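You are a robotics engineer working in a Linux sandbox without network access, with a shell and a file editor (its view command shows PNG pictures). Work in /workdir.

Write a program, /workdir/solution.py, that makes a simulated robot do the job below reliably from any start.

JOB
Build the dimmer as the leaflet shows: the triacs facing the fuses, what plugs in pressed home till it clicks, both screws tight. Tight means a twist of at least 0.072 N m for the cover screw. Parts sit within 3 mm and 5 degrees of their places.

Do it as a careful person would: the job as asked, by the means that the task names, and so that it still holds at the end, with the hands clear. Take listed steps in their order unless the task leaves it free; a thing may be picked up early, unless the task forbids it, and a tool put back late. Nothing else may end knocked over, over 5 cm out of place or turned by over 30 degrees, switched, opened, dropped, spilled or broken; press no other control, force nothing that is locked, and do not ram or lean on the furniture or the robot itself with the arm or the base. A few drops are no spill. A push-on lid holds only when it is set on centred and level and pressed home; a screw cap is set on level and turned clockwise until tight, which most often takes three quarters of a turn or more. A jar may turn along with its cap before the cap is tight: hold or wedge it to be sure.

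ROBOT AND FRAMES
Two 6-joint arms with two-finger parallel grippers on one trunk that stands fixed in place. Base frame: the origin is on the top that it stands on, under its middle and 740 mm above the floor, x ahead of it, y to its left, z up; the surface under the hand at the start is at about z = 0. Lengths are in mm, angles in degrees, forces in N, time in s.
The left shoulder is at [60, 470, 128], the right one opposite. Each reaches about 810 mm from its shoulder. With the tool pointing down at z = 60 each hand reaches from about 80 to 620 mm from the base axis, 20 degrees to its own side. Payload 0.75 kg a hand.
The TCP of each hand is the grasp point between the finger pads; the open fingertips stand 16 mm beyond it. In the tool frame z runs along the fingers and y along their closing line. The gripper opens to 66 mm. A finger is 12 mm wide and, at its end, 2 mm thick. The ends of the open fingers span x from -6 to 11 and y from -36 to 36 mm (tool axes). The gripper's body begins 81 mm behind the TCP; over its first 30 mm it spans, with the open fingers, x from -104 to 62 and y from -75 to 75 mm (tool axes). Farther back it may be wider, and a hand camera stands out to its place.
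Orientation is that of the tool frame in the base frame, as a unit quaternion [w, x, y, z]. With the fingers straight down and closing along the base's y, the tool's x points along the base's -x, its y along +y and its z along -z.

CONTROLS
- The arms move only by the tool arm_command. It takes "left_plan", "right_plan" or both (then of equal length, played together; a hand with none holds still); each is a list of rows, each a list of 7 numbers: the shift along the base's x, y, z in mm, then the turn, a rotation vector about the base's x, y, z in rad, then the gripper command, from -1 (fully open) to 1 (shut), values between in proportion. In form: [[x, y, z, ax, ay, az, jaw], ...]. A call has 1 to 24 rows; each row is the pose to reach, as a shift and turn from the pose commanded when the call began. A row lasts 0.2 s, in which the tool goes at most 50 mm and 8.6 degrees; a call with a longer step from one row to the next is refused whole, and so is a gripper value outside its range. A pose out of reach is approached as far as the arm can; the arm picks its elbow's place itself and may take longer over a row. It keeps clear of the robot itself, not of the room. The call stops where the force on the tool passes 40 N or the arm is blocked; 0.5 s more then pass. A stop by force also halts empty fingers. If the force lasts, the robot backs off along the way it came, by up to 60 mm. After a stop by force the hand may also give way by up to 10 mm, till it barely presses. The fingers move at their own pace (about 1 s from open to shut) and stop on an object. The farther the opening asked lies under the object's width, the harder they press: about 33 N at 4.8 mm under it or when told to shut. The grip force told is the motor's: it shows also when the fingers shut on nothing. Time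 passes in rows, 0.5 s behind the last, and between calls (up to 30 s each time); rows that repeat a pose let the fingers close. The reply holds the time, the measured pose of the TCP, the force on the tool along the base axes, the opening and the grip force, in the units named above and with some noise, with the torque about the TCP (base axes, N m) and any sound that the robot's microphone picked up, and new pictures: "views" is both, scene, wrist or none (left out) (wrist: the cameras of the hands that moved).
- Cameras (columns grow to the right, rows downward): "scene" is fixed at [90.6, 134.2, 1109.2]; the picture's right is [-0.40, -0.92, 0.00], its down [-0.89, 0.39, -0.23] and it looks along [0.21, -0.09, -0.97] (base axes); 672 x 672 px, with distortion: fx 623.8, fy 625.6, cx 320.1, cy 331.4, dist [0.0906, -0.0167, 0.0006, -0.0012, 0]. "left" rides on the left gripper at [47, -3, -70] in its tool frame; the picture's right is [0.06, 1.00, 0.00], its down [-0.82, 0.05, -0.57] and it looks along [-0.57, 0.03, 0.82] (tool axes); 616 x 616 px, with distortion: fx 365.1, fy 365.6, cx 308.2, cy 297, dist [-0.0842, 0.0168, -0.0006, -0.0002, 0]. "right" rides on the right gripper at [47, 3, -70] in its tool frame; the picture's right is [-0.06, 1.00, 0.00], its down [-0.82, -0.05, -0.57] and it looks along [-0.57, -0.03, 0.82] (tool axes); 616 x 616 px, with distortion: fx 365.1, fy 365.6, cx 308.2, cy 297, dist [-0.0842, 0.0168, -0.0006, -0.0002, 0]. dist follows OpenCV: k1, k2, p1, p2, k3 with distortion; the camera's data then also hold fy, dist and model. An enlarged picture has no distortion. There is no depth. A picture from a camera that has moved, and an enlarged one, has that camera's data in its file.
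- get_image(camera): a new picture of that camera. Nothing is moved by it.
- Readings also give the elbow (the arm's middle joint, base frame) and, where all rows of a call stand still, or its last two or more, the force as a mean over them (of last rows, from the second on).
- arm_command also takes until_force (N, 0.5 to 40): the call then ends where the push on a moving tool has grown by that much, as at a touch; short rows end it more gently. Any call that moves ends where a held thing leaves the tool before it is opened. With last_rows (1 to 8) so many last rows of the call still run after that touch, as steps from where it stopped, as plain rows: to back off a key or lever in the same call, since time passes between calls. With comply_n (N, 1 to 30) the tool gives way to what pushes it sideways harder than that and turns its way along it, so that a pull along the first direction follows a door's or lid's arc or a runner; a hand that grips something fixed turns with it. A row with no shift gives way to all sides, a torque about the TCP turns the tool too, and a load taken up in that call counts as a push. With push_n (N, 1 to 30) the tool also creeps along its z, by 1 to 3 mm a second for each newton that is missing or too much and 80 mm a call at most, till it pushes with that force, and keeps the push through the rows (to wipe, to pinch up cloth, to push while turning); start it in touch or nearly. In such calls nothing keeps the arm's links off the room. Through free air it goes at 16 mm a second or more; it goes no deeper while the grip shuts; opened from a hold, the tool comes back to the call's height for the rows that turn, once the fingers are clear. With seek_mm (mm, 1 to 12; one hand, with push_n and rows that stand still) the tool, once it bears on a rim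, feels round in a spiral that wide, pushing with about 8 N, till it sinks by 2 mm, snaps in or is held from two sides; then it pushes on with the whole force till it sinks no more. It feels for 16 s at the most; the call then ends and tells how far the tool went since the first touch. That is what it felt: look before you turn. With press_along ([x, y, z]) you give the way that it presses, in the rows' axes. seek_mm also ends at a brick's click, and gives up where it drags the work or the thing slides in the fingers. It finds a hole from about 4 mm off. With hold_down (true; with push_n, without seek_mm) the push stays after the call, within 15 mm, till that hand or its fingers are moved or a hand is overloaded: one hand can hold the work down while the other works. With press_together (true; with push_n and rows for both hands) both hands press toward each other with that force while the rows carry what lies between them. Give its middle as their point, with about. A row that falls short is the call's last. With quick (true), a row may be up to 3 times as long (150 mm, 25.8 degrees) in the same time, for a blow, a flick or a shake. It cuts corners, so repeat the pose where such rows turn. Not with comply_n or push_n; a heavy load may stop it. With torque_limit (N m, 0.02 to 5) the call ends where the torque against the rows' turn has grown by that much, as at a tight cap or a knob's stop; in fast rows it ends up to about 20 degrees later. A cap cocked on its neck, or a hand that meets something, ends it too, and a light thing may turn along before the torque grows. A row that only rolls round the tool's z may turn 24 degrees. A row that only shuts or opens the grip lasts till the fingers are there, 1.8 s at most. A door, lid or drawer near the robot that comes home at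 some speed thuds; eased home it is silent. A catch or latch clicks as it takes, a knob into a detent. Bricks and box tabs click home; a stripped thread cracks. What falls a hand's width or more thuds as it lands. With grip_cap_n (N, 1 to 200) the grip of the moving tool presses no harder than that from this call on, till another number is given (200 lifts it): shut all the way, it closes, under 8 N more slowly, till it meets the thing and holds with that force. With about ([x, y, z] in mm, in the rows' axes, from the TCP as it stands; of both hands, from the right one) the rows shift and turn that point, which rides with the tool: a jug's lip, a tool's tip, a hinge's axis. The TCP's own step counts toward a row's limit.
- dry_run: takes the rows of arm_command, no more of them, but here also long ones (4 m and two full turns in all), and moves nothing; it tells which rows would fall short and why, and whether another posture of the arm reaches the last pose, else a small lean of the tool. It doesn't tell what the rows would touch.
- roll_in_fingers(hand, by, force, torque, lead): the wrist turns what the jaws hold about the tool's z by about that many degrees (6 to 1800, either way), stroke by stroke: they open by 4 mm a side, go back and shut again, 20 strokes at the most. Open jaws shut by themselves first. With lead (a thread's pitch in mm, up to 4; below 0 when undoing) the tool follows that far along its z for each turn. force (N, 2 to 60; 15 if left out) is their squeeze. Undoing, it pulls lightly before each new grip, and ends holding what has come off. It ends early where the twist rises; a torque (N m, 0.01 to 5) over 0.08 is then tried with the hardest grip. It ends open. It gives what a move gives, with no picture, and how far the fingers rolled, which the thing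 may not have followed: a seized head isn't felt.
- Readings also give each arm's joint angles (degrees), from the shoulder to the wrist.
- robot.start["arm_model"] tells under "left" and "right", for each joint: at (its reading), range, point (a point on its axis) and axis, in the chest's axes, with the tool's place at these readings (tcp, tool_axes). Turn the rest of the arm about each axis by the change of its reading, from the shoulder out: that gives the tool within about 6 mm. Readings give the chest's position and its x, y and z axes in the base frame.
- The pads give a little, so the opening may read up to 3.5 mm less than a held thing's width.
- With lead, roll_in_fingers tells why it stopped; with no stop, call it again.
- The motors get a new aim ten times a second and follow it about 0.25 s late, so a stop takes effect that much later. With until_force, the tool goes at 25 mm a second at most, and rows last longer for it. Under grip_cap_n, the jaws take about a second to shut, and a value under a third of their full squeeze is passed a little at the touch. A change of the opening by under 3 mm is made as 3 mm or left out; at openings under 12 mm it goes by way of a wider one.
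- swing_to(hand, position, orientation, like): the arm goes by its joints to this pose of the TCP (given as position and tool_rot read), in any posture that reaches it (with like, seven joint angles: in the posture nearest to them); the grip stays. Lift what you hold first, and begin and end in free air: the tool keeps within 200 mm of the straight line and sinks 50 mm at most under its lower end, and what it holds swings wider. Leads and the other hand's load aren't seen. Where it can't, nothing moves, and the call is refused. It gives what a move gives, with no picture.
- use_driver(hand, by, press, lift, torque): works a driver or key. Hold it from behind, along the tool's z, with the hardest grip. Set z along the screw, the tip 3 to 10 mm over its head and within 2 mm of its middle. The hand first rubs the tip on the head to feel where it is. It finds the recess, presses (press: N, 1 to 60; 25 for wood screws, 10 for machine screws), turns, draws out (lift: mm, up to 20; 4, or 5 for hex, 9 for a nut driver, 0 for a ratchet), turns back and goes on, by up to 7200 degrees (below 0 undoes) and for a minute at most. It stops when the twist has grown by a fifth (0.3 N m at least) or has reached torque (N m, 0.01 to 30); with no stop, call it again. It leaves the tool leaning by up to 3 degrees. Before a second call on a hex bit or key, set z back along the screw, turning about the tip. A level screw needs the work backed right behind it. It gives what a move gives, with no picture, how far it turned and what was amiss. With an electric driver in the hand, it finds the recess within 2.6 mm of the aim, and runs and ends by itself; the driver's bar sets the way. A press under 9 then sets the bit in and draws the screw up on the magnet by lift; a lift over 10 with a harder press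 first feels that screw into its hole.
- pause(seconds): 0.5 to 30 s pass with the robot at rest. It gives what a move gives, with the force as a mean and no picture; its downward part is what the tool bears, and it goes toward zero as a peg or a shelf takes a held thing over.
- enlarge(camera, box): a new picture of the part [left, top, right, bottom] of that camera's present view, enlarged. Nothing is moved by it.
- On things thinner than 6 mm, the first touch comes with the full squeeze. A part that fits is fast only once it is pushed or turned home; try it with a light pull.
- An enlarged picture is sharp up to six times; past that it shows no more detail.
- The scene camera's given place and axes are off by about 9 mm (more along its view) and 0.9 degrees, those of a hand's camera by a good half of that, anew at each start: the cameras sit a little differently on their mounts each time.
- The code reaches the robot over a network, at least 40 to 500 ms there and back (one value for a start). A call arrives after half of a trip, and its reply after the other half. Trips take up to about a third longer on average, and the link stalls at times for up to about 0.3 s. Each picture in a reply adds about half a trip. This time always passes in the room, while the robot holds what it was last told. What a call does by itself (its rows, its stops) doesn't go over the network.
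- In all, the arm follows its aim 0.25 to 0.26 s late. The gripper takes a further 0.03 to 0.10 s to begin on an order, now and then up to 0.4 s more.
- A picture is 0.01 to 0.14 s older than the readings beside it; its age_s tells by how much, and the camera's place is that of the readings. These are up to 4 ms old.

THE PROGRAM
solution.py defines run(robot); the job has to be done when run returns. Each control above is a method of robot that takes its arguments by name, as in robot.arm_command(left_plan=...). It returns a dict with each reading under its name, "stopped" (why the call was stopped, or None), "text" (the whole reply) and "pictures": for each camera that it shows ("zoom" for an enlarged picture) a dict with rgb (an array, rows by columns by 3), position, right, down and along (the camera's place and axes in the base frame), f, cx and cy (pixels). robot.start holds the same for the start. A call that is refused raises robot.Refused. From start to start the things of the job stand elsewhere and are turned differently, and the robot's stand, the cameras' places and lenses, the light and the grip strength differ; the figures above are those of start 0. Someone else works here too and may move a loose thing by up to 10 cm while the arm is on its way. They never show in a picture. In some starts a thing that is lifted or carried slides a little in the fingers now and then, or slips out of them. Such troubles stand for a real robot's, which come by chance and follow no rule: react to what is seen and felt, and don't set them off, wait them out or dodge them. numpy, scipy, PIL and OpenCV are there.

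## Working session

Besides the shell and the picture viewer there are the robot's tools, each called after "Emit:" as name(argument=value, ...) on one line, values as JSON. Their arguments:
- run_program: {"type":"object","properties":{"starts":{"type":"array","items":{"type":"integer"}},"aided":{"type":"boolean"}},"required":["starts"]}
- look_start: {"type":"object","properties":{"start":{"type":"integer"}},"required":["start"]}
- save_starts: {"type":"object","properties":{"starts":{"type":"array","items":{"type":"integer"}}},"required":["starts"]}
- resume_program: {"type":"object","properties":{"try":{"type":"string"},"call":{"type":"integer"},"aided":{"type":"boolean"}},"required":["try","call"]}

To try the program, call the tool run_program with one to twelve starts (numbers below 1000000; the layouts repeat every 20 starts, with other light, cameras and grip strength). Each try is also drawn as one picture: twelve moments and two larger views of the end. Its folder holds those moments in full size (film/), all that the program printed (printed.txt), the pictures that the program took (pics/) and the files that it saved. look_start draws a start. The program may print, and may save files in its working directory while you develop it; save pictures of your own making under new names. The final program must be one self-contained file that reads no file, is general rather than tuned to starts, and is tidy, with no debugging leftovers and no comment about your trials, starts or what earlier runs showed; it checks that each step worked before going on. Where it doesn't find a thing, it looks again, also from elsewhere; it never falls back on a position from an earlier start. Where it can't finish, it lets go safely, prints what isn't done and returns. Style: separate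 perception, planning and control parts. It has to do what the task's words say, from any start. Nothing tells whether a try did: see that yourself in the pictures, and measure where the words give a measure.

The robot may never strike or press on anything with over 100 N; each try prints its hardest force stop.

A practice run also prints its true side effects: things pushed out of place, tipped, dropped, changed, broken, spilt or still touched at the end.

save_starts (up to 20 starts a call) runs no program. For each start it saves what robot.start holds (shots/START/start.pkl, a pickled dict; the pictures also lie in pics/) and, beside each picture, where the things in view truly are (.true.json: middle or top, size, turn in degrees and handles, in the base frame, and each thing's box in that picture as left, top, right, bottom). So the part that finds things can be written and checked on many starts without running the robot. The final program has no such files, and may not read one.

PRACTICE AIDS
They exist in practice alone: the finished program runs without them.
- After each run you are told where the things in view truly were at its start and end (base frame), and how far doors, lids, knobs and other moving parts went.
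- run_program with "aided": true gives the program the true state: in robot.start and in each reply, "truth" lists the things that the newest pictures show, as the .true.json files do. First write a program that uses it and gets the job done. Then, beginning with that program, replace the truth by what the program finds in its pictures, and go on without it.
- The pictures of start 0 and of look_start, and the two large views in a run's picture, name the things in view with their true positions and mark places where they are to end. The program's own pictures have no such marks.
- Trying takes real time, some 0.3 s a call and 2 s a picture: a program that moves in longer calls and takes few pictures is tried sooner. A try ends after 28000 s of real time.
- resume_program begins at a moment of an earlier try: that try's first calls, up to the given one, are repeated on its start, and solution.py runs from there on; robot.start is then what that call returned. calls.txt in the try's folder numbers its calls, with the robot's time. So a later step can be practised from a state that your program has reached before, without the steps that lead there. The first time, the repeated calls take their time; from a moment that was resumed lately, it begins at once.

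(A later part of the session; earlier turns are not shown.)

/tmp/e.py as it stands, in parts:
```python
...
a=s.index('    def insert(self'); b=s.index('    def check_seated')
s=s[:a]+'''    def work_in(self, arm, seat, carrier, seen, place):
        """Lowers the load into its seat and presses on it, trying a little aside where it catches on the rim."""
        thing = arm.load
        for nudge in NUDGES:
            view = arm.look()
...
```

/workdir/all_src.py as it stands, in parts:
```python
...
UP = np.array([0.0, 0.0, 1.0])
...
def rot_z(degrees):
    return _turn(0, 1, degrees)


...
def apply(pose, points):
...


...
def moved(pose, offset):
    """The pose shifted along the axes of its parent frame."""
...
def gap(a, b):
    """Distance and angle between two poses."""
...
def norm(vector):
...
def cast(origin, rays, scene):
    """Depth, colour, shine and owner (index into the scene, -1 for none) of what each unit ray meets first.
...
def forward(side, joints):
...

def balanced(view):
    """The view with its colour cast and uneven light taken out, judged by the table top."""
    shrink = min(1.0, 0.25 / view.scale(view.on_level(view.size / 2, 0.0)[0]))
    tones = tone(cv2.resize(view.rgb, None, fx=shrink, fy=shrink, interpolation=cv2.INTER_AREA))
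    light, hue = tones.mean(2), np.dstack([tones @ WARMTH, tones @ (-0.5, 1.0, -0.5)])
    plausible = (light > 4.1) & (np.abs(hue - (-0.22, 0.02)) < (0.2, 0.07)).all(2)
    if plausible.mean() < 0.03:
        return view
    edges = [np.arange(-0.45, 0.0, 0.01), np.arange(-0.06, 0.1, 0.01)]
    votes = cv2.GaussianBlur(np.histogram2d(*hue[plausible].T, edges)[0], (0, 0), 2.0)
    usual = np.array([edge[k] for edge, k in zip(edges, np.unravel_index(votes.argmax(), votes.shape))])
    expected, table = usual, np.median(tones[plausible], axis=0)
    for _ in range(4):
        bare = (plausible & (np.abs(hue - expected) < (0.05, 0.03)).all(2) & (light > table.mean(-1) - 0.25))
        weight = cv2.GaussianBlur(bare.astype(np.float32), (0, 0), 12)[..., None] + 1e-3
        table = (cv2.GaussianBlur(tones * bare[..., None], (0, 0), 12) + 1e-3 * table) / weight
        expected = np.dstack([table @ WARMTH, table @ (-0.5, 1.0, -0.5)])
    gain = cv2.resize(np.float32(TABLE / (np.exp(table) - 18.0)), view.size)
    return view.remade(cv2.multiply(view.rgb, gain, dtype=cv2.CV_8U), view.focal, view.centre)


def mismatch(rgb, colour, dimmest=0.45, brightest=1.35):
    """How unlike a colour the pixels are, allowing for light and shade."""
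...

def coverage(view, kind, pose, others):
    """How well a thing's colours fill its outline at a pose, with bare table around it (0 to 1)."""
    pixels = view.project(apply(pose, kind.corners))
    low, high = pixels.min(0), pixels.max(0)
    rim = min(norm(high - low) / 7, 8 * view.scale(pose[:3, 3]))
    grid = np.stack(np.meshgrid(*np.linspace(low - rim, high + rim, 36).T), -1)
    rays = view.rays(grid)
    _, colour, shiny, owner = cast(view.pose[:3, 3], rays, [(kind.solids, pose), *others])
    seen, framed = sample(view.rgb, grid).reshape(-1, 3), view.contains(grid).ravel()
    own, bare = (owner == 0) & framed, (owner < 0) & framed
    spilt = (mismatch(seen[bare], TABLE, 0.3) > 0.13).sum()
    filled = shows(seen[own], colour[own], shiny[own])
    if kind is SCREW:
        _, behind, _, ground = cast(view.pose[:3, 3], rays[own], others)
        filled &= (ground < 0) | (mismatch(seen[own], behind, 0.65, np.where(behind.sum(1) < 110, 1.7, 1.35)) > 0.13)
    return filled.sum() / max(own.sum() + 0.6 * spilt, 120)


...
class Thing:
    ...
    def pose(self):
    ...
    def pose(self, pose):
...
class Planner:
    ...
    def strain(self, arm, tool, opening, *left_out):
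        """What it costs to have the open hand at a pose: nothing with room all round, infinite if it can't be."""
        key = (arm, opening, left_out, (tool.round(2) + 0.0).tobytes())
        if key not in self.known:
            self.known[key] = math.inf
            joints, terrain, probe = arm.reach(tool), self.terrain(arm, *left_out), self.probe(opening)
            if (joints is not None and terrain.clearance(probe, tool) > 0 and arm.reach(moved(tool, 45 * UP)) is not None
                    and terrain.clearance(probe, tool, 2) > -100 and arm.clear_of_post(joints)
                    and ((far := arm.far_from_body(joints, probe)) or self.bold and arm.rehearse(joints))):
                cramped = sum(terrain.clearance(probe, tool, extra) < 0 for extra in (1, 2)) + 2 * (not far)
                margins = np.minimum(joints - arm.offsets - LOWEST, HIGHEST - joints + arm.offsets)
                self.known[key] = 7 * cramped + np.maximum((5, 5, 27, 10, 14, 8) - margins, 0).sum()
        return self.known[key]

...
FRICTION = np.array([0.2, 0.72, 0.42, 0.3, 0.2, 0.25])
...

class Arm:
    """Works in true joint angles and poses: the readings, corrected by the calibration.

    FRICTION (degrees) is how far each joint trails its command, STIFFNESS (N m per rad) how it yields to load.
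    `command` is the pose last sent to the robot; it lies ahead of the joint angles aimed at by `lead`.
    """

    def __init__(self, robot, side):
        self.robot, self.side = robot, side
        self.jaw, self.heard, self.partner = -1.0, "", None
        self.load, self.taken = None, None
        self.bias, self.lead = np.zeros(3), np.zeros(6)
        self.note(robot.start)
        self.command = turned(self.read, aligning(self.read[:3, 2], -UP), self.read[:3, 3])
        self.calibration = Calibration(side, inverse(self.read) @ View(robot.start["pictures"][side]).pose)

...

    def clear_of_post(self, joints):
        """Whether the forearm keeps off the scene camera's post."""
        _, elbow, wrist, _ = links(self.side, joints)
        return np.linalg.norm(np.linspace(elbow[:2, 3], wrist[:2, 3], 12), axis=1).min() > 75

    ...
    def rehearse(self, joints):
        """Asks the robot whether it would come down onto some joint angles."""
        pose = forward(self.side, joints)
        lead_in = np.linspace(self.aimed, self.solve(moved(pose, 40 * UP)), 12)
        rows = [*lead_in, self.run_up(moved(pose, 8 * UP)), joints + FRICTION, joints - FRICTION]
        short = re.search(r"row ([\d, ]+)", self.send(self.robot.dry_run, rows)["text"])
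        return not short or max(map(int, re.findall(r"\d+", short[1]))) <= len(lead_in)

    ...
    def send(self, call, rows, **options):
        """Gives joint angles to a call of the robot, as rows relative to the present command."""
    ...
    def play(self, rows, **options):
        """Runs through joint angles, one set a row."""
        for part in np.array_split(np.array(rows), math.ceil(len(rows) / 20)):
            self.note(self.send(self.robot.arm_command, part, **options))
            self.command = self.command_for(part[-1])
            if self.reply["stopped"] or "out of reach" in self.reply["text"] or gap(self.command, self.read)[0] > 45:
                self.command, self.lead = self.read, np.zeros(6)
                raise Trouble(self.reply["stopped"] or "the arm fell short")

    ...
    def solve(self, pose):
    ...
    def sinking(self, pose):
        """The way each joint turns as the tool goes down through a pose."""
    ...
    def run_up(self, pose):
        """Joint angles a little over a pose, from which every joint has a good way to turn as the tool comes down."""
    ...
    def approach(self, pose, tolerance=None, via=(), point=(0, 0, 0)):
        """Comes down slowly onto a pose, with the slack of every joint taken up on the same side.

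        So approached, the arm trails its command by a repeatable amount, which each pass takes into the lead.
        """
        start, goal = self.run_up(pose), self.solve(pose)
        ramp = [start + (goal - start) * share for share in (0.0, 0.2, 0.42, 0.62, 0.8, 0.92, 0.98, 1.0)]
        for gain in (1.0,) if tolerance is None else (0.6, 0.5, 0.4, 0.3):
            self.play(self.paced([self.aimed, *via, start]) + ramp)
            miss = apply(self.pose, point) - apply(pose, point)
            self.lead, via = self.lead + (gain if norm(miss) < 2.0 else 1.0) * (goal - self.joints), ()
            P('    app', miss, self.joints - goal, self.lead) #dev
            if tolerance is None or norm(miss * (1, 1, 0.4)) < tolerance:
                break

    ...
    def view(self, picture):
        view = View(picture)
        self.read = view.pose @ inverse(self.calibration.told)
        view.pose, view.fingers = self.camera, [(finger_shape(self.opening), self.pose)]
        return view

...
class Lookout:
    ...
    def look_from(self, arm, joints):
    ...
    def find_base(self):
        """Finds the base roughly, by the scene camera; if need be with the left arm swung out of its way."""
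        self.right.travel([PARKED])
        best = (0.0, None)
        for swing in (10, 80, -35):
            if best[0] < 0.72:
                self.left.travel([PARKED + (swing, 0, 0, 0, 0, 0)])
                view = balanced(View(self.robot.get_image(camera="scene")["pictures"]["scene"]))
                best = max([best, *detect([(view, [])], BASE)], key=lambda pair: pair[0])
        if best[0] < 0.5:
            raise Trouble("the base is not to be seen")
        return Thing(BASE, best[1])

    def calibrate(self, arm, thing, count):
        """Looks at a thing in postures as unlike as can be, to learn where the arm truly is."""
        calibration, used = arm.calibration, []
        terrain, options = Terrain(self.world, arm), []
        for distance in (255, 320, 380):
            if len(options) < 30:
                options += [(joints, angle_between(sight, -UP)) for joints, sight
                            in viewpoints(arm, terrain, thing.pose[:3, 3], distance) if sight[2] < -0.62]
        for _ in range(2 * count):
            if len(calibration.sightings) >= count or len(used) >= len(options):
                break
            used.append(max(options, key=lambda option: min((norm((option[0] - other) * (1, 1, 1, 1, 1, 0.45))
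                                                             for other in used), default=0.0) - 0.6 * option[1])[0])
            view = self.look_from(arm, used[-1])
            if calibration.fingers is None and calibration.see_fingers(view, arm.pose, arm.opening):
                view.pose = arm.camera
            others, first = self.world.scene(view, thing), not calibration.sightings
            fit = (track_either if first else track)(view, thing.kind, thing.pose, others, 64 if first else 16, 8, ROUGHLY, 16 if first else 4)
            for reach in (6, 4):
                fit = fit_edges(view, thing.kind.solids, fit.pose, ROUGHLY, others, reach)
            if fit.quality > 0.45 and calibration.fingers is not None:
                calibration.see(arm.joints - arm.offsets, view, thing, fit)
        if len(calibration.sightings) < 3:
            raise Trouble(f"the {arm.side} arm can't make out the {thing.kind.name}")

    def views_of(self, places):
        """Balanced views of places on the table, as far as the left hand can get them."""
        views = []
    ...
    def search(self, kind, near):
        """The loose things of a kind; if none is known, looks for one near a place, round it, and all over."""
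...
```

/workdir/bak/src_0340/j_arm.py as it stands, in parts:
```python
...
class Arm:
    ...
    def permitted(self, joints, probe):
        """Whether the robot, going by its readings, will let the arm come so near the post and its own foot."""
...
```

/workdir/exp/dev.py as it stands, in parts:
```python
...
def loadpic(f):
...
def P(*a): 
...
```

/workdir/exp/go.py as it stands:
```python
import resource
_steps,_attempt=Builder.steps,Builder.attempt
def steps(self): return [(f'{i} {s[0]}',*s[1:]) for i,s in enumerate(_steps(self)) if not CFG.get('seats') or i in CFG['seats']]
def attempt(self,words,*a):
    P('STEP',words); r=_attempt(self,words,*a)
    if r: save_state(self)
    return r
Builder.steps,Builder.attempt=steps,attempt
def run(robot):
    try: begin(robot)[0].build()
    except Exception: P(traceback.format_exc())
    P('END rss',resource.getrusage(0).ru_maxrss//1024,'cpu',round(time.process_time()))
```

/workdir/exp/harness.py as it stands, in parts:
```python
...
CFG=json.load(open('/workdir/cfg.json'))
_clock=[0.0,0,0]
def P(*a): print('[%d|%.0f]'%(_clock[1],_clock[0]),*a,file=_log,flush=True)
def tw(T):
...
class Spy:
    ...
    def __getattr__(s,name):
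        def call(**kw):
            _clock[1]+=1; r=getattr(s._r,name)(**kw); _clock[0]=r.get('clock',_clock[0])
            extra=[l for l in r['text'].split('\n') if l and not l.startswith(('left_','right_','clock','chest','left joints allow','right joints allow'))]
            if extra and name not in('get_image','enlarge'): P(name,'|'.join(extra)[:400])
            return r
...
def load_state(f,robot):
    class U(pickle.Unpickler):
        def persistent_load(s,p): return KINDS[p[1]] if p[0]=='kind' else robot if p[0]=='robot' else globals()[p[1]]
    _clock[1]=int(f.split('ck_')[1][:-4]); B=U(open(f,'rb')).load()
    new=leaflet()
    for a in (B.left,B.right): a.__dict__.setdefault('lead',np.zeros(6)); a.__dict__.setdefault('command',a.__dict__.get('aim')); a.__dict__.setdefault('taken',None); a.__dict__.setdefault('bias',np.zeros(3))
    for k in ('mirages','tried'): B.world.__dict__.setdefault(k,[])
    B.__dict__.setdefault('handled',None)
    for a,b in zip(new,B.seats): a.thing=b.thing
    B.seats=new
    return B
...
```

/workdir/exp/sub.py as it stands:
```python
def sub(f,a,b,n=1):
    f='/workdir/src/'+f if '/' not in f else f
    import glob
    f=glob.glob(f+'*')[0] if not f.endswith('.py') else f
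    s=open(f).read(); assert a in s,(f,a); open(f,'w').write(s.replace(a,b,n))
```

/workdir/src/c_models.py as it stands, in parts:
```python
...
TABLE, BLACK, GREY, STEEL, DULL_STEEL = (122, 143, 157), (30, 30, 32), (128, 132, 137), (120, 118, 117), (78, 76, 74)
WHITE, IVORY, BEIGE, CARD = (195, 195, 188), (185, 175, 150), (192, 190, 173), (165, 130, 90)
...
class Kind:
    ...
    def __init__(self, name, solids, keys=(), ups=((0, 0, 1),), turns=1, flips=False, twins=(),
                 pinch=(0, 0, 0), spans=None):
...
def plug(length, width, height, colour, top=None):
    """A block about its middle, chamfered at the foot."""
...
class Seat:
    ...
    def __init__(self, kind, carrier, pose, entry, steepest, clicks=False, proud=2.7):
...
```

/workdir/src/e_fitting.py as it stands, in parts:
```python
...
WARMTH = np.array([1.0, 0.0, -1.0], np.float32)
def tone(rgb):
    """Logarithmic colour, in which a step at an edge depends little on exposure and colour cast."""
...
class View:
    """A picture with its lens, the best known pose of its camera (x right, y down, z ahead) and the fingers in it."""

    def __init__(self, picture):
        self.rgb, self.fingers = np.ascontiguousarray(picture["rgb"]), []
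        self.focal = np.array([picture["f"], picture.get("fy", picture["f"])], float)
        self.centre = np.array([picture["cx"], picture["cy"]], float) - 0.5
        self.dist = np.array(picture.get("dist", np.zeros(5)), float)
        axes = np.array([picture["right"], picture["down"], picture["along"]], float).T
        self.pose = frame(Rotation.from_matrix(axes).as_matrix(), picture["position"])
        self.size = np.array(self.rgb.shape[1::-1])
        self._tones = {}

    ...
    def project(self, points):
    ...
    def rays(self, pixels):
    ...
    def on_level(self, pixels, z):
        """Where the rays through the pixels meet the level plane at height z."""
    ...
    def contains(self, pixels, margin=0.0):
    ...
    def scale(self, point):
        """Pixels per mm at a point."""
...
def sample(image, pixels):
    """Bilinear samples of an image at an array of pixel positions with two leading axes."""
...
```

View /tmp/a.png

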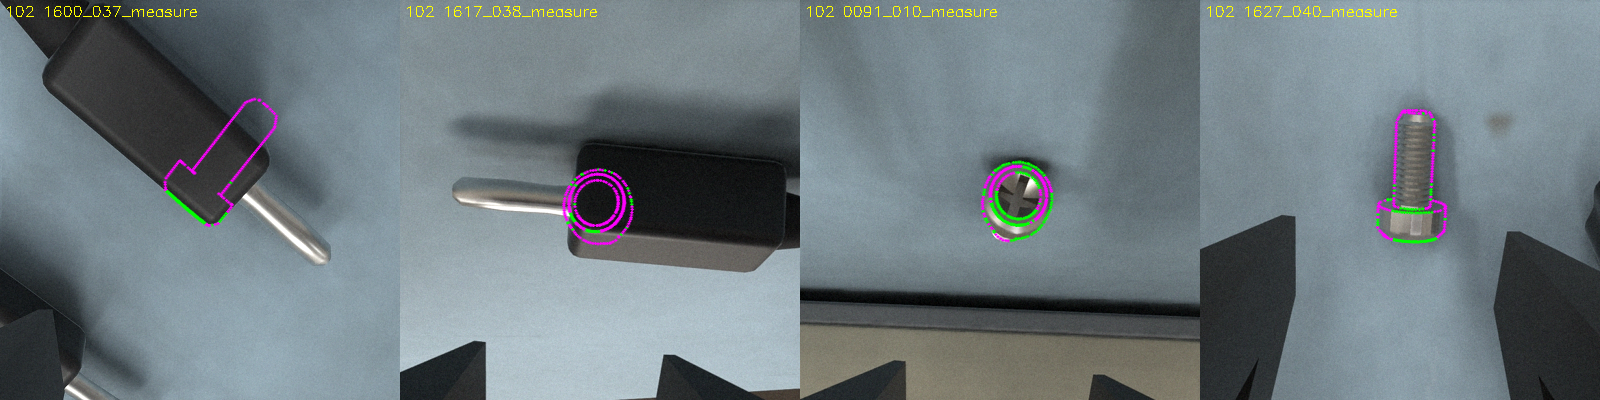

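```bash
cd /workdir && cat > /tmp/e3.py <<'EOF'
from sub import sub
# colour cast
sub('e_', '''    def __init__(self, picture):
        self.rgb, self.fingers = np.ascontiguousarray(picture["rgb"]), []
''', '''    def __init__(self, picture, gains=(1.0, 1.0, 1.0)):
        self.rgb, self.fingers = np.uint8(np.minimum(picture["rgb"] * np.float32(gains) + 0.5, 255)), []
''')
sub('f_', '''def balanced(view):
    """The view with its colour cast and uneven light taken out, judged by the table top."""
    shrink = min(1.0, 0.25 / view.scale(view.on_level(view.size / 2, 0.0)[0]))
    tones = tone(cv2.resize(view.rgb, None, fx=shrink, fy=shrink, interpolation=cv2.INTER_AREA))
    light, hue = tones.mean(2), np.dstack([tones @ WARMTH, tones @ (-0.5, 1.0, -0.5)])
''', '''def hue_of(tones):
    return np.stack([tones @ WARMTH, tones @ (-0.5, 1.0, -0.5)], -1)


def colour_gains(pictures):
    """Gains that undo a camera's colour cast, judged by the table: the bluest of the large plain areas in its pictures."""
    rgb = np.vstack([cv2.resize(rgb, (100, 100), interpolation=cv2.INTER_AREA).reshape(-1, 3) for rgb in pictures])
    rgb = rgb[tone(rgb).mean(1) > 4.1]
    hue, edges = hue_of(tone(rgb)), [np.arange(-0.9, 0.6, 0.01), np.arange(-0.15, 0.2, 0.01)]
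    votes = cv2.GaussianBlur(np.histogram2d(*hue.T, edges)[0], (0, 0), 2.0)
    peak = np.argwhere((votes == cv2.dilate(votes, np.ones((9, 9)))) & (votes >= 0.2 * votes.max()))[0]
    nearest = np.argsort(np.linalg.norm(hue - [edge[k] for edge, k in zip(edges, peak)], axis=1))[:len(hue) // 12]
    gains = TABLE / np.median(rgb[nearest], axis=0)
    return gains / gains.mean()


def balanced(view):
    """The view with uneven light and what is left of its colour cast taken out, judged by the table top."""
    shrink = min(1.0, 0.25 / view.scale(view.on_level(view.size / 2, 0.0)[0]))
    tones = tone(cv2.resize(view.rgb, None, fx=shrink, fy=shrink, interpolation=cv2.INTER_AREA))
    light, hue = tones.mean(2), hue_of(tones)
''')
sub('f_', "expected = np.dstack([table @ WARMTH, table @ (-0.5, 1.0, -0.5)])", "expected = hue_of(table)")
sub('k_', '''                view = balanced(View(self.robot.get_image(camera="scene")["pictures"]["scene"]))
''', '''                picture = self.robot.get_image(camera="scene")["pictures"]["scene"]
                view = balanced(View(picture, colour_gains([picture["rgb"]])))
''')
sub('k_', "calibration, used = arm.calibration, []", "calibration, used, pictures = arm.calibration, [], []")
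sub('k_', '''            view = self.look_from(arm, used[-1])
''', '''            view = self.look_from(arm, used[-1])
            pictures.append(view.rgb)
''')
sub('k_', '''can't make out the {thing.kind.name}")
''', '''can't make out the {thing.kind.name}")
        arm.gains = arm.gains * colour_gains(pictures)
        P('GAINS', arm.side, arm.gains) #dev
''')
sub('j_', "view = View(picture)\n", "view = View(picture, self.gains)\n")
sub('j_', "self.bias, self.lead = np.zeros(3), np.zeros(6)\n", "self.bias, self.lead, self.gains = np.zeros(3), np.zeros(6), np.ones(3)\n        self.shortfall, self.barred = 0.0, []\n")
# clutter round a screw
sub('f_', '''def coverage(view, kind, pose, others):
''', '''def clutter(view, point, others):
    """The share of a point's surroundings that is neither table, paper nor a known thing."""
    pixels = view.project([point + radius * rot_z(angle)[:3, 0] for radius in (10, 13, 16) for angle in range(0, 360, 10)])
    seen, unknown = sample(view.rgb, pixels[None])[0], cast(view.pose[:3, 3], view.rays(pixels), others)[3] < 0
    return (unknown & view.contains(pixels) & (np.minimum(mismatch(seen, TABLE), mismatch(seen, BEIGE)) > 0.16)).mean()


def coverage(view, kind, pose, others):
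''')
sub('f_', '''    """How well a thing's colours fill its outline at a pose, with bare table around it (0 to 1)."""
''', '''    """How well a thing's colours fill its outline at a pose, with bare table around it (0 to 1).

    A screw must also lie by itself: steel that sticks out of something is the pin of a plug.
    """
''')
sub('f_', '''1.7, 1.35)) > 0.13)
    return filled''', '''1.7, 1.35)) > 0.13)
        filled = filled * np.interp(clutter(view, apply(pose, (0, 0, -4)), others), (0.04, 0.11), (1.0, 0.4))
    return filled''')
# falling short
sub('j_', '''        rows = [*lead_in, self.run_up(moved(pose, 8 * UP)), joints + FRICTION, joints - FRICTION]
''', '''        rows = [*lead_in, *(self.solve(moved(pose, height * UP)) + 1.3 * FRICTION * self.sinking(pose) for height in (32, 16, 0))]
''')
sub('j_', '''            if self.reply["stopped"] or "out of reach" in self.reply["text"] or gap(self.command, self.read)[0] > 45:
                self.command, self.lead = self.read, np.zeros(6)
''', '''            self.shortfall = max(map(float, re.findall(r"short by ([\\d.]+) mm", self.reply["text"])), default=0.0)
            if self.reply["stopped"] or self.shortfall > 7 or gap(self.command, self.read)[0] > 45:
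                self.barred += [] if self.reply["stopped"] else [forward(self.side, rows[-1])]
                self.command, self.lead = self.read, np.zeros(6)
''')
sub('j_', '''            miss = apply(self.pose, point) - apply(pose, point)
''', '''            miss = apply(self.pose, point) - apply(pose, point)
            if self.shortfall and norm(miss) > 1.5:
                break
''')
sub('j_', '''    def clear_of_post(''', '''    def is_barred(self, pose):
        """Whether the arm has fallen short at or over a pose."""
        return any(norm((pose - other)[:2, 3]) < 10 and gap(pose, other)[1] < 7 for other in self.barred)

    def clear_of_post(''')
sub('i_', "> -100 and arm.clear_of_post(joints)\n", "> -100 and arm.clear_of_post(joints) and not arm.is_barred(tool)\n")
s=open('exp/harness.py').read()
s=s.replace("a.__dict__.setdefault('bias',np.zeros(3))","a.__dict__.setdefault('bias',np.zeros(3)); a.__dict__.setdefault('gains',np.ones(3)); a.__dict__.setdefault('barred',[]); a.__dict__.setdefault('shortfall',0)")
open('exp/harness.py','w').write(s)
EOF
./py /tmp/e3.py && ./build; grep -n "def sweep_views" -A14 exp/*.py | cut -c1-220; grep -n "def loadck" -A10 exp/dev.py | cut -c1-220; grep -n "def sample" -A6 src/*.py; grep -n "def rays" -A8 src/e_fitting.py; grep -n "^BEIGE\|BEIGE =\|BEIGE,.*=" src/c_models.py
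```

```text
exp/dev.py:72:def sweep_views(run,B,n=12):
exp/dev.py-73-    ck=sorted(glob.glob(glob.glob(f'/workdir/runs/{run}')[0]+'/pics/*left.png'))
exp/dev.py-74-    a=B.left; k=len(a.calibration.sightings); out=[]
exp/dev.py-75-    for f in ck[1+k:1+k+n]: a.opening=66; out.append(balanced(a.view(loadpic(f))))
exp/dev.py-76-    return out
exp/dev.py-77-ASKED=[0]
exp/dev.py-78-def _rehearse(a,joints):
exp/dev.py-79-    ASKED[0]+=1
exp/dev.py-80-    pts=apply(forward(a.side,joints-a.offsets),Probe(30).points); r=np.linalg.norm((pts-SHOULDERS[a.side])[:,:2],axis=1)
exp/dev.py-81-    return bool((r>np.where(pts[:,2]<80,110,72)).all() and np.linalg.norm(pts[:,:2],axis=1).min()>45)
exp/dev.py-82-Arm.rehearse=_rehearse
54:def loadck(f,robot=None):
55-    class U(pickle.Unpickler):
56-        def persistent_load(s,p): return KINDS[p[1]] if p[0]=='kind' else robot if p[0]=='robot' else globals()[p[1]]
57-    B=U(open(glob.glob('/workdir/runs/'+f)[0],'rb')).load(); new=leaflet()
58-    for a,b in zip(new,B.seats): a.thing=b.thing
59-    for a in (B.left,B.right): a.__dict__.setdefault('lead',np.zeros(6)); a.__dict__.setdefault('command',a.__dict__.get('aim'))
60-    B.seats=new; return B
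61-def wire(view,items,scale,gain=1.2):
62-    im=cv2.resize(np.clip(view.rgb[:,:,::-1]*float(gain),0,255).astype(np.uint8),None,fx=scale,fy=scale,interpolation=cv2.INTER_CUBIC)
63-    for solids,pose in items:
64-        for s in solids:
src/e_fitting.py:86:def sample(image, pixels):
src/e_fitting.py-87-    """Bilinear samples of an image at an array of pixel positions with two leading axes."""
src/e_fitting.py-88-    pixels = pixels.astype(np.float32)
src/e_fitting.py-89-    return cv2.remap(image, pixels[..., 0], pixels[..., 1], cv2.INTER_LINEAR, borderMode=cv2.BORDER_REPLICATE)
src/e_fitting.py-90-
src/e_fitting.py-91-
src/e_fitting.py-92-class Outline:
66:    def rays(self, pixels):
67-        plane = (np.asarray(pixels, float).reshape(-1, 1, 2) - self.centre) / self.focal
68-        if self.dist.any():
69-            plane = cv2.undistortPoints(plane, np.eye(3), self.dist)
70-        rays = np.c_[plane[:, 0], np.ones(len(plane))] @ self.pose[:3, :3].T
71-        return rays / np.linalg.norm(rays, axis=1, keepdims=True)
72-
73-    def on_level(self, pixels, z):
74-        """Where the rays through the pixels meet the level plane at height z."""
6:WHITE, IVORY, BEIGE, CARD = (195, 195, 188), (185, 175, 150), (192, 190, 173), (165, 130, 90)
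```

```bash
cd /workdir && cat > /tmp/e4.py <<'EOF'
from sub import sub
sub('j_', '''class Arm:
''', '''def shortfall(reply):
    """The last row that a reply says is out of reach (0 for none), and by how many mm."""
    found = re.search(r"(?:fall short|as the arm can): row ([\\d, ]+)(?:.*?short by ([\\d.]+) mm)?", reply["text"])
    return (max(map(int, re.findall(r"\\d+", found[1]))), float(found[2] or "inf")) if found else (0, 0.0)


class Arm:
''')
sub('j_', '''        short = re.search(r"row ([\\d, ]+)", self.send(self.robot.dry_run, rows)["text"])
        return not short or max(map(int, re.findall(r"\\d+", short[1]))) <= len(lead_in)
''', '''        return shortfall(self.send(self.robot.dry_run, rows))[0] <= len(lead_in)
''')
sub('j_', '''            self.shortfall = max(map(float, re.findall(r"short by ([\\d.]+) mm", self.reply["text"])), default=0.0)
            if self.reply["stopped"] or self.shortfall > 7 or''', '''            row, distance = shortfall(self.reply)
            self.at_limit = row == len(part)
            if self.reply["stopped"] or distance > (7 if self.at_limit else 14) or''')
sub('j_', '''            if self.shortfall and norm(miss) > 1.5:
''', '''            if self.at_limit:
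''')
sub('j_', "self.shortfall, self.barred = 0.0, []", "self.at_limit, self.barred = False, []")
s=open('exp/dev.py').read()
s=s.replace("a.__dict__.setdefault('command',a.__dict__.get('aim'))\n","a.__dict__.setdefault('command',a.__dict__.get('aim')); a.__dict__.setdefault('gains',np.ones(3)); a.__dict__.setdefault('barred',[]); a.__dict__.setdefault('at_limit',False)\n")
s=s.replace("k=len(a.calibration.sightings); out=[]\n","k=len(a.calibration.sightings); out=[]\n    a.gains=colour_gains([loadpic(f)['rgb'] for f in ck[1:1+k]])\n")
open('exp/dev.py','w').write(s)
s=open('exp/harness.py').read().replace("'shortfall',0","'at_limit',False"); open('exp/harness.py','w').write(s)
EOF
./py /tmp/e4.py && ./build; grep -h "fall short\|out of reach" runs/*/log.txt | sed 's/^[^ ]* //; s/[0-9.-]\+/N/g; s/\(N, \)\+N/N/g' | cut -c1-170 | sort | uniq -c | sort -rn | head -12
cat > exp/t_hue.py <<'EOF'
from dev import *
seen={}
for d in sorted(glob.glob('/workdir/runs/0[345]*')):
    n=d.split('start')[-1]; fs=sorted(glob.glob(d+'/pics/*_left.png'))[1:8]; sc=sorted(glob.glob(d+'/pics/*_scene.png'))[1:2]; rs=sorted(glob.glob(d+'/pics/*_right.png'))[1:7]
    if n in seen or len(fs)<7 or not sc: continue
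    seen[n]=1; f=lambda fs:np.log(colour_gains([cv2.imread(g)[...,::-1].copy() for g in fs]))@WARMTH if fs else 9
    print(n,'%.2f %.2f %.2f'%(f(fs),f(sc),f(rs)),end=' | ')
EOF
timeout 100 ./py exp/t_hue.py; echo; (timeout 300 ./py exp/t_disc.py 054_start132 055_start102 054_start142 052_start115 050_start103 > /tmp/d1.txt 2>&1 &); timeout 300 ./py exp/t_disc.py 050_start110 054_start131 052_start117 054_start134 050_start107; sleep 5; cat /tmp/d1.txt
```

```text
  38343 dry_run left hand would fall short: row N (row N: joint N at its end (N is at the shoulder); short by N mm and N degrees; another posture of the arm reaches the last pose
  19432 dry_run right hand would fall short: row N (row N: joint N at its end (N is at the shoulder); short by N mm and N degrees; another posture of the arm reaches the last pos
  12412 dry_run left hand would fall short: row N (row N: the arm would meet the robot's body; short by N mm and N degrees; another posture of the arm reaches the last pose)
   6962 dry_run left hand would fall short: row N (row N: the arm would meet the robot's body; short by N mm and N degrees; no clear posture reaches the last pose from here; it d
   2843 dry_run right hand would fall short: row N (row N: the arm would meet the robot's body; short by N mm and N degrees; another posture of the arm reaches the last pose)
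   2598 dry_run left hand would fall short: row N (row N: joint N at its end (N is at the shoulder); short by N mm and N degrees; no clear posture reaches the last pose from here
   1262 dry_run right hand would fall short: row N (row N: the arm would meet the other arm; short by N mm and N degrees; another posture of the arm reaches the last pose)
    520 dry_run left hand would fall short: row N (row N: the arm is stretched; short by N mm and N degrees; another posture of the arm reaches the last pose)
    329 dry_run right hand would fall short: row N (row N: the arm would meet the robot's body; short by N mm and N degrees; no clear posture reaches the last pose from here; it 
    288 dry_run right hand would fall short: row N (row N: the arm is stretched; short by N mm and N degrees; another posture of the arm reaches the last pose)
    189 dry_run right hand would fall short: row N (row N: the arm would meet the other arm; short by N mm and N degrees; no clear posture reaches the last pose from here; it doe
    104 dry_run left hand would fall short: row N (row N: the arm would meet the robot's body; short by N mm and N degrees; no clear posture reaches the last pose from here)
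1 -0.08 -0.03 9.00 | 10 -0.18 -0.06 9.00 | 4 -0.12 -0.07 9.00 | 7 -0.05 -0.06 9.00 | 101 -0.10 -0.08 -0.10 | 102 -0.06 -0.01 -0.04 | 103 -0.04 -0.04 -0.04 | 104 -0.02 -0.11 -0.11 | 105 -0.10 -0.12 -0.11 | 106 -0.09 -0.13 -0.13 | 107 -0.03 -0.07 9.00 | 108 -0.09 -0.14 -0.06 | 109 0.00 -0.08 9.00 | 110 -0.05 -0.11 -0.05 | 111 -0.09 -0.01 -0.05 | 112 -0.02 -0.03 9.00 | 113 -0.11 -0.07 9.00 | 114 -0.09 -0.06 -0.11 | 115 -0.05 0.02 -0.04 | 116 -0.13 -0.08 -0.21 | 117 -0.01 -0.01 -0.03 | 118 -0.08 -0.08 9.00 | 119 -0.13 -0.13 -0.18 | 122 -0.04 -0.03 -0.03 | 120 -0.10 -0.13 9.00 | 124 -0.05 -0.08 -0.11 | 131 -0.13 -0.05 9.00 | 132 -0.59 -0.00 9.00 | 133 -0.05 -0.02 0.00 | 134 -0.01 -0.08 -0.05 | 136 -0.10 -0.11 -0.04 | 137 -0.14 -0.09 -0.17 | 138 -0.05 -0.05 -0.04 | 142 -0.04 -0.07 -0.03 | 
050_start110 13s missing [] []
054_start131 14s missing [] [('choke', [335.0, 398.0, 7.0], 12), ('choke', [53.0, 346.0, 7.0], 9), ('cover', [445.0, 397.0, 41.0], 12), ('fuse', [245.0, 484.0, 11.0], 11), ('fuse', [288.0, 477.0, 11.0], 12), ('triac', [236.0, 334.0, 9.0], 10)]
052_start117 15s missing [] [('board', [421.0, -96.0, 31.0], 12), ('capacitor', [128.0, -72.0, 6.0], 9), ('terminal block', [130.0, 44.0, 7.0], 8), ('terminal block', [289.0, -74.0, 7.0], 11), ('knob', [437.0, 80.0, 9.0], 11)]
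054_start134 13s missing [] [('board', [468.0, -46.0, 31.0], 13), ('triac', [482.0, 366.0, 9.0], 9), ('capacitor', [234.0, -118.0, 6.0], 11), ('terminal block', [94.0, -4.0, 7.0], 11), ('knob', [251.0, 5.0, 9.0], 10), ('screw', [424.0, 368.0, 3.0], 9), ('capacitor', [183.0, 13.0, 6.0], 10), ('knob', [104.0, 102.0, 9.0], 9)]
050_start107 13s missing [] [('board', [378.0, -62.0, 31.0], 27), ('choke', [267.0, 353.0, 7.0], 17), ('choke', [317.0, 314.0, 7.0], 19), ('cover', [447.0, 412.0, 41.0], 20), ('fuse', [250.0, 417.0, 11.0], 16), ('triac', [89.0, 309.0, 9.0], 17), ('capacitor', [175.0, 108.0, 6.0], 22), ('terminal block', [125.0, 111.0, 7.0], 22), ('knob', [146.0, 176.0, 9.0], 20), ('screw', [195.0, 160.0, 3.0], 17), ('fuse', [285.0, 444.0, 11.0], 17), ('triac', [438.0, 270.0, 9.0], 21), ('capacitor', [256.0, 301.0, 6.0], 18), ('terminal block', [134.0, 63.0, 7.0], 22), ('knob', [153.0, -35.0, 9.0], 25), ('screw', [438.0, 84.0, 3.0], 27)]
054_start132 13s missing [] []
055_start102 14s missing [] [('choke', [373.0, 377.0, 7.0], 8), ('choke', [389.0, 462.0, 7.0], 8), ('cover', [495.0, 397.0, 41.0], 9), ('screw', [369.0, 303.0, 3.0], 11)]
054_start142 14s missing [] [('board', [476.0, -68.0, 31.0], 11), ('choke', [373.0, 377.0, 7.0], 9), ('choke', [389.0, 462.0, 7.0], 9), ('cover', [495.0, 397.0, 41.0], 11), ('screw', [369.0, 303.0, 3.0], 12)]
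052_start115 16s missing [] [('board', [454.0, -123.0, 31.0], 19), ('choke', [118.0, 150.0, 7.0], 14), ('choke', [228.0, 326.0, 7.0], 11), ('cover', [422.0, 416.0, 41.0], 13), ('fuse', [227.0, 446.0, 11.0], 11), ('triac', [259.0, 382.0, 9.0], 13), ('capacitor', [286.0, -26.0, 6.0], 18), ('terminal block', [152.0, 34.0, 7.0], 15), ('knob', [72.0, 97.0, 9.0], 14), ('screw', [269.0, 296.0, 3.0], 12), ('fuse', [271.0, 449.0, 11.0], 11), ('triac', [174.0, 312.0, 9.0], 11), ('capacitor', [151.0, 97.0, 6.0], 16), ('terminal block', [401.0, -2.0, 7.0], 18), ('knob', [161.0, -122.0, 9.0], 17), ('screw', [215.0, -8.0, 3.0], 19)]
050_start103 13s missing [] []
```

```bash
cd /workdir && python3 - <<'EOF'
s=open('exp/harness.py').read()
s=s.replace("            _clock[1]+=1; r=getattr","            if _clock[1]>CFG.get('calls',4500) or time.time()-_T0>60*CFG.get('minutes',40): raise RuntimeError('watchdog')\n            _clock[1]+=1; r=getattr")
s=s.replace("_clock=[0.0,0,0]\n","_clock=[0.0,0,0]; _T0=time.time()\n")
s=s.replace("def P(*a): print('[%d|%.0f]'%(_clock[1],_clock[0]),*a,file=_log,flush=True)","def P(*a): print('[%d|%.0f]'%(_clock[1],_clock[0]),*a,file=_log,flush=True)")
open('exp/harness.py','w').write(s)
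s=open('exp/go.py').read()
s=s.replace("P('STEP',words)","P('STEP',words,'real %.0f cpu %.0f'%(time.time()-_T0,time.process_time()))").replace("'cpu',round(time.process_time()))","'cpu',round(time.process_time()),'real',round(time.time()-_T0))")
open('exp/go.py','w').write(s)
EOF
cat > /tmp/e5.py <<'EOF'
from sub import sub
sub('i_', '''    A bold planner goes as near to the robot's own body as the robot lets it.
''', '''    A bold planner goes as near to the robot's own body as the robot lets it, and asks it a limited number of times.
''')
sub('i_', "self.probe, self.known = functools.cache(Probe), {}", "self.probe, self.known, self.questions = functools.cache(Probe), {}, 150 * bold")
sub('i_', "or self.bold and arm.rehearse(joints))):", "or self.permitted(arm, joints))):")
sub('i_', '''    def strain(self''', '''    def permitted(self, arm, joints):
        self.questions -= 1
        return self.questions >= 0 and arm.rehearse(joints)

    def strain(self''')
EOF
./py /tmp/e5.py; ./res - 0 "0,13,14,15,16,17,18,19"; echo '{"seats":[0,13,14,15,16,17,18,19],"calls":1500,"minutes":9}' > cfg.json; grep -c dry_run runs/054*/calls.txt runs/050*/calls.txt | tr '\n' ' '
```

```text
runs/054_start120/calls.txt:0 runs/054_start124/calls.txt:98 runs/054_start131/calls.txt:241 runs/054_start132/calls.txt:0 runs/054_start133/calls.txt:0 runs/054_start134/calls.txt:0 runs/054_start136/calls.txt:4 runs/054_start137/calls.txt:0 runs/054_start138/calls.txt:0 runs/054_start142/calls.txt:1025 runs/050_start101/calls.txt:0 runs/050_start102/calls.txt:0 runs/050_start103/calls.txt:0 runs/050_start104/calls.txt:0 runs/050_start105/calls.txt:0 runs/050_start106/calls.txt:0 runs/050_start107/calls.txt:0 runs/050_start108/calls.txt:0 runs/050_start109/calls.txt:0 runs/050_start110/calls.txt:0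 
```

Emit:
run_program(starts=[124,132])

```text
start 124: the program ran to its end; ended at 521 s after 252 calls; force stops 0; side effects: none; picture: runs/057_start124/film.png
truly, at the start (base frame, mm): dimmer board middle [490.0, -27.0, 31.0], turned -92.0 degrees; ring choke middle [312.0, 409.0, 7.0], turned -157.0 degrees; ring choke middle [234.0, 271.0, 7.0], turned -6.0 degrees; dimmer cover middle [518.0, 476.0, 41.0], turned -88.0 degrees; cartridge fuse middle [365.0, 434.0, 11.0], turned -106.0 degrees; triac module middle [210.0, 510.0, 9.0], turned 180.0 degrees; yellow capacitor middle [162.0, 250.0, 6.0], turned -131.0 degrees; terminal block middle [343.0, -74.0, 7.0], turned -97.0 degrees; black knob middle [370.0, -13.0, 9.0], turned 127.0 degrees; cover screw middle [498.0, 319.0, 3.0], turned 18.0 degrees; cartridge fuse middle [407.0, 422.0, 11.0], turned -106.0 degrees; triac module middle [252.0, 71.0, 9.0], turned -115.0 degrees; yellow capacitor middle [89.0, -21.0, 6.0], turned -113.0 degrees; terminal block middle [289.0, -20.0, 7.0], turned -45.0 degrees; black knob middle [482.0, 110.0, 9.0], turned 12.0 degrees; cover screw middle [341.0, 53.0, 3.0], turned -132.0 degrees
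truly, at the end (base frame, mm): dimmer board middle [490.0, -27.0, 31.0], turned -92.0 degrees; ring choke middle [312.0, 409.0, 7.0], turned -157.0 degrees; ring choke middle [234.0, 271.0, 7.0], turned -6.0 degrees; dimmer cover middle [368.0, 217.0, 49.0], turned -89.0 degrees; triac module middle [210.0, 510.0, 9.0], turned 180.0 degrees; yellow capacitor middle [162.0, 250.0, 6.0], turned -131.0 degrees; terminal block middle [343.0, -74.0, 7.0], turned -97.0 degrees; black knob middle [370.0, -13.0, 9.0], turned 127.0 degrees; triac module middle [252.0, 71.0, 9.0], turned -115.0 degrees; yellow capacitor middle [89.0, -21.0, 6.0], turned -113.0 degrees; terminal block middle [289.0, -20.0, 7.0], turned -45.0 degrees; black knob middle [482.0, 110.0, 9.0], turned 12.0 degrees; cover screw middle [367.0, 297.0, 57.0], turned -85.0 degrees; orange relay middle [254.0, 386.0, 10.0], turned 22.0 degrees; dimmer chassis middle [354.0, 217.0, 29.0], turned -89.0 degrees; fuse rest middle [386.0, 429.0, 5.0], turned -106.0 degrees
Could not 15 fit the screw yet: the screw is not where it was.

start 132: the program ran to its end; ended at 529 s after 252 calls; force stops 0; side effects: dim cover is still touched; picture: runs/057_start132/film.png
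truly, at the start (base frame, mm): dimmer board middle [436.0, 6.0, 31.0], turned -11.0 degrees; ring choke middle [372.0, 397.0, 7.0], turned -148.0 degrees; ring choke middle [192.0, 232.0, 7.0], turned 120.0 degrees; dimmer cover middle [491.0, 453.0, 41.0], turned -88.0 degrees; cartridge fuse middle [173.0, 454.0, 11.0], turned -79.0 degrees; triac module middle [136.0, 194.0, 9.0], turned -61.0 degrees; yellow capacitor middle [136.0, 72.0, 6.0], turned -8.0 degrees; terminal block middle [84.0, 94.0, 7.0], turned -27.0 degrees; black knob middle [179.0, -129.0, 9.0], turned 118.0 degrees; cover screw middle [287.0, 382.0, 3.0], turned -169.0 degrees; cartridge fuse middle [217.0, 463.0, 11.0], turned -79.0 degrees; triac module middle [196.0, 298.0, 9.0], turned -180.0 degrees; yellow capacitor middle [229.0, 98.0, 6.0], turned 151.0 degrees; terminal block middle [243.0, 47.0, 7.0], turned -79.0 degrees; black knob middle [305.0, 56.0, 9.0], turned 168.0 degrees; cover screw middle [487.0, 128.0, 3.0], turned 33.0 degrees
truly, at the end (base frame, mm): dimmer board middle [436.0, 6.0, 31.0], turned -11.0 degrees; ring choke middle [192.0, 232.0, 7.0], turned 120.0 degrees; dimmer cover middle [370.0, 215.0, 49.0], turned -90.0 degrees; cartridge fuse middle [173.0, 454.0, 11.0], turned -79.0 degrees; triac module middle [136.0, 194.0, 9.0], turned -61.0 degrees; yellow capacitor middle [136.0, 72.0, 6.0], turned -8.0 degrees; terminal block middle [84.0, 94.0, 7.0], turned -27.0 degrees; black knob middle [179.0, -129.0, 9.0], turned 118.0 degrees; cartridge fuse middle [217.0, 463.0, 11.0], turned -79.0 degrees; triac module middle [196.0, 298.0, 9.0], turned -180.0 degrees; yellow capacitor middle [229.0, 98.0, 6.0], turned 151.0 degrees; terminal block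 middle [243.0, 47.0, 7.0], turned -79.0 degrees; black knob middle [305.0, 56.0, 9.0], turned 168.0 degrees; cover screw middle [370.0, 136.0, 60.0], turned -42.0 degrees; orange relay middle [125.0, 274.0, 10.0], turned -97.0 degrees; dimmer chassis middle [355.0, 215.0, 29.0], turned -90.0 degrees
```

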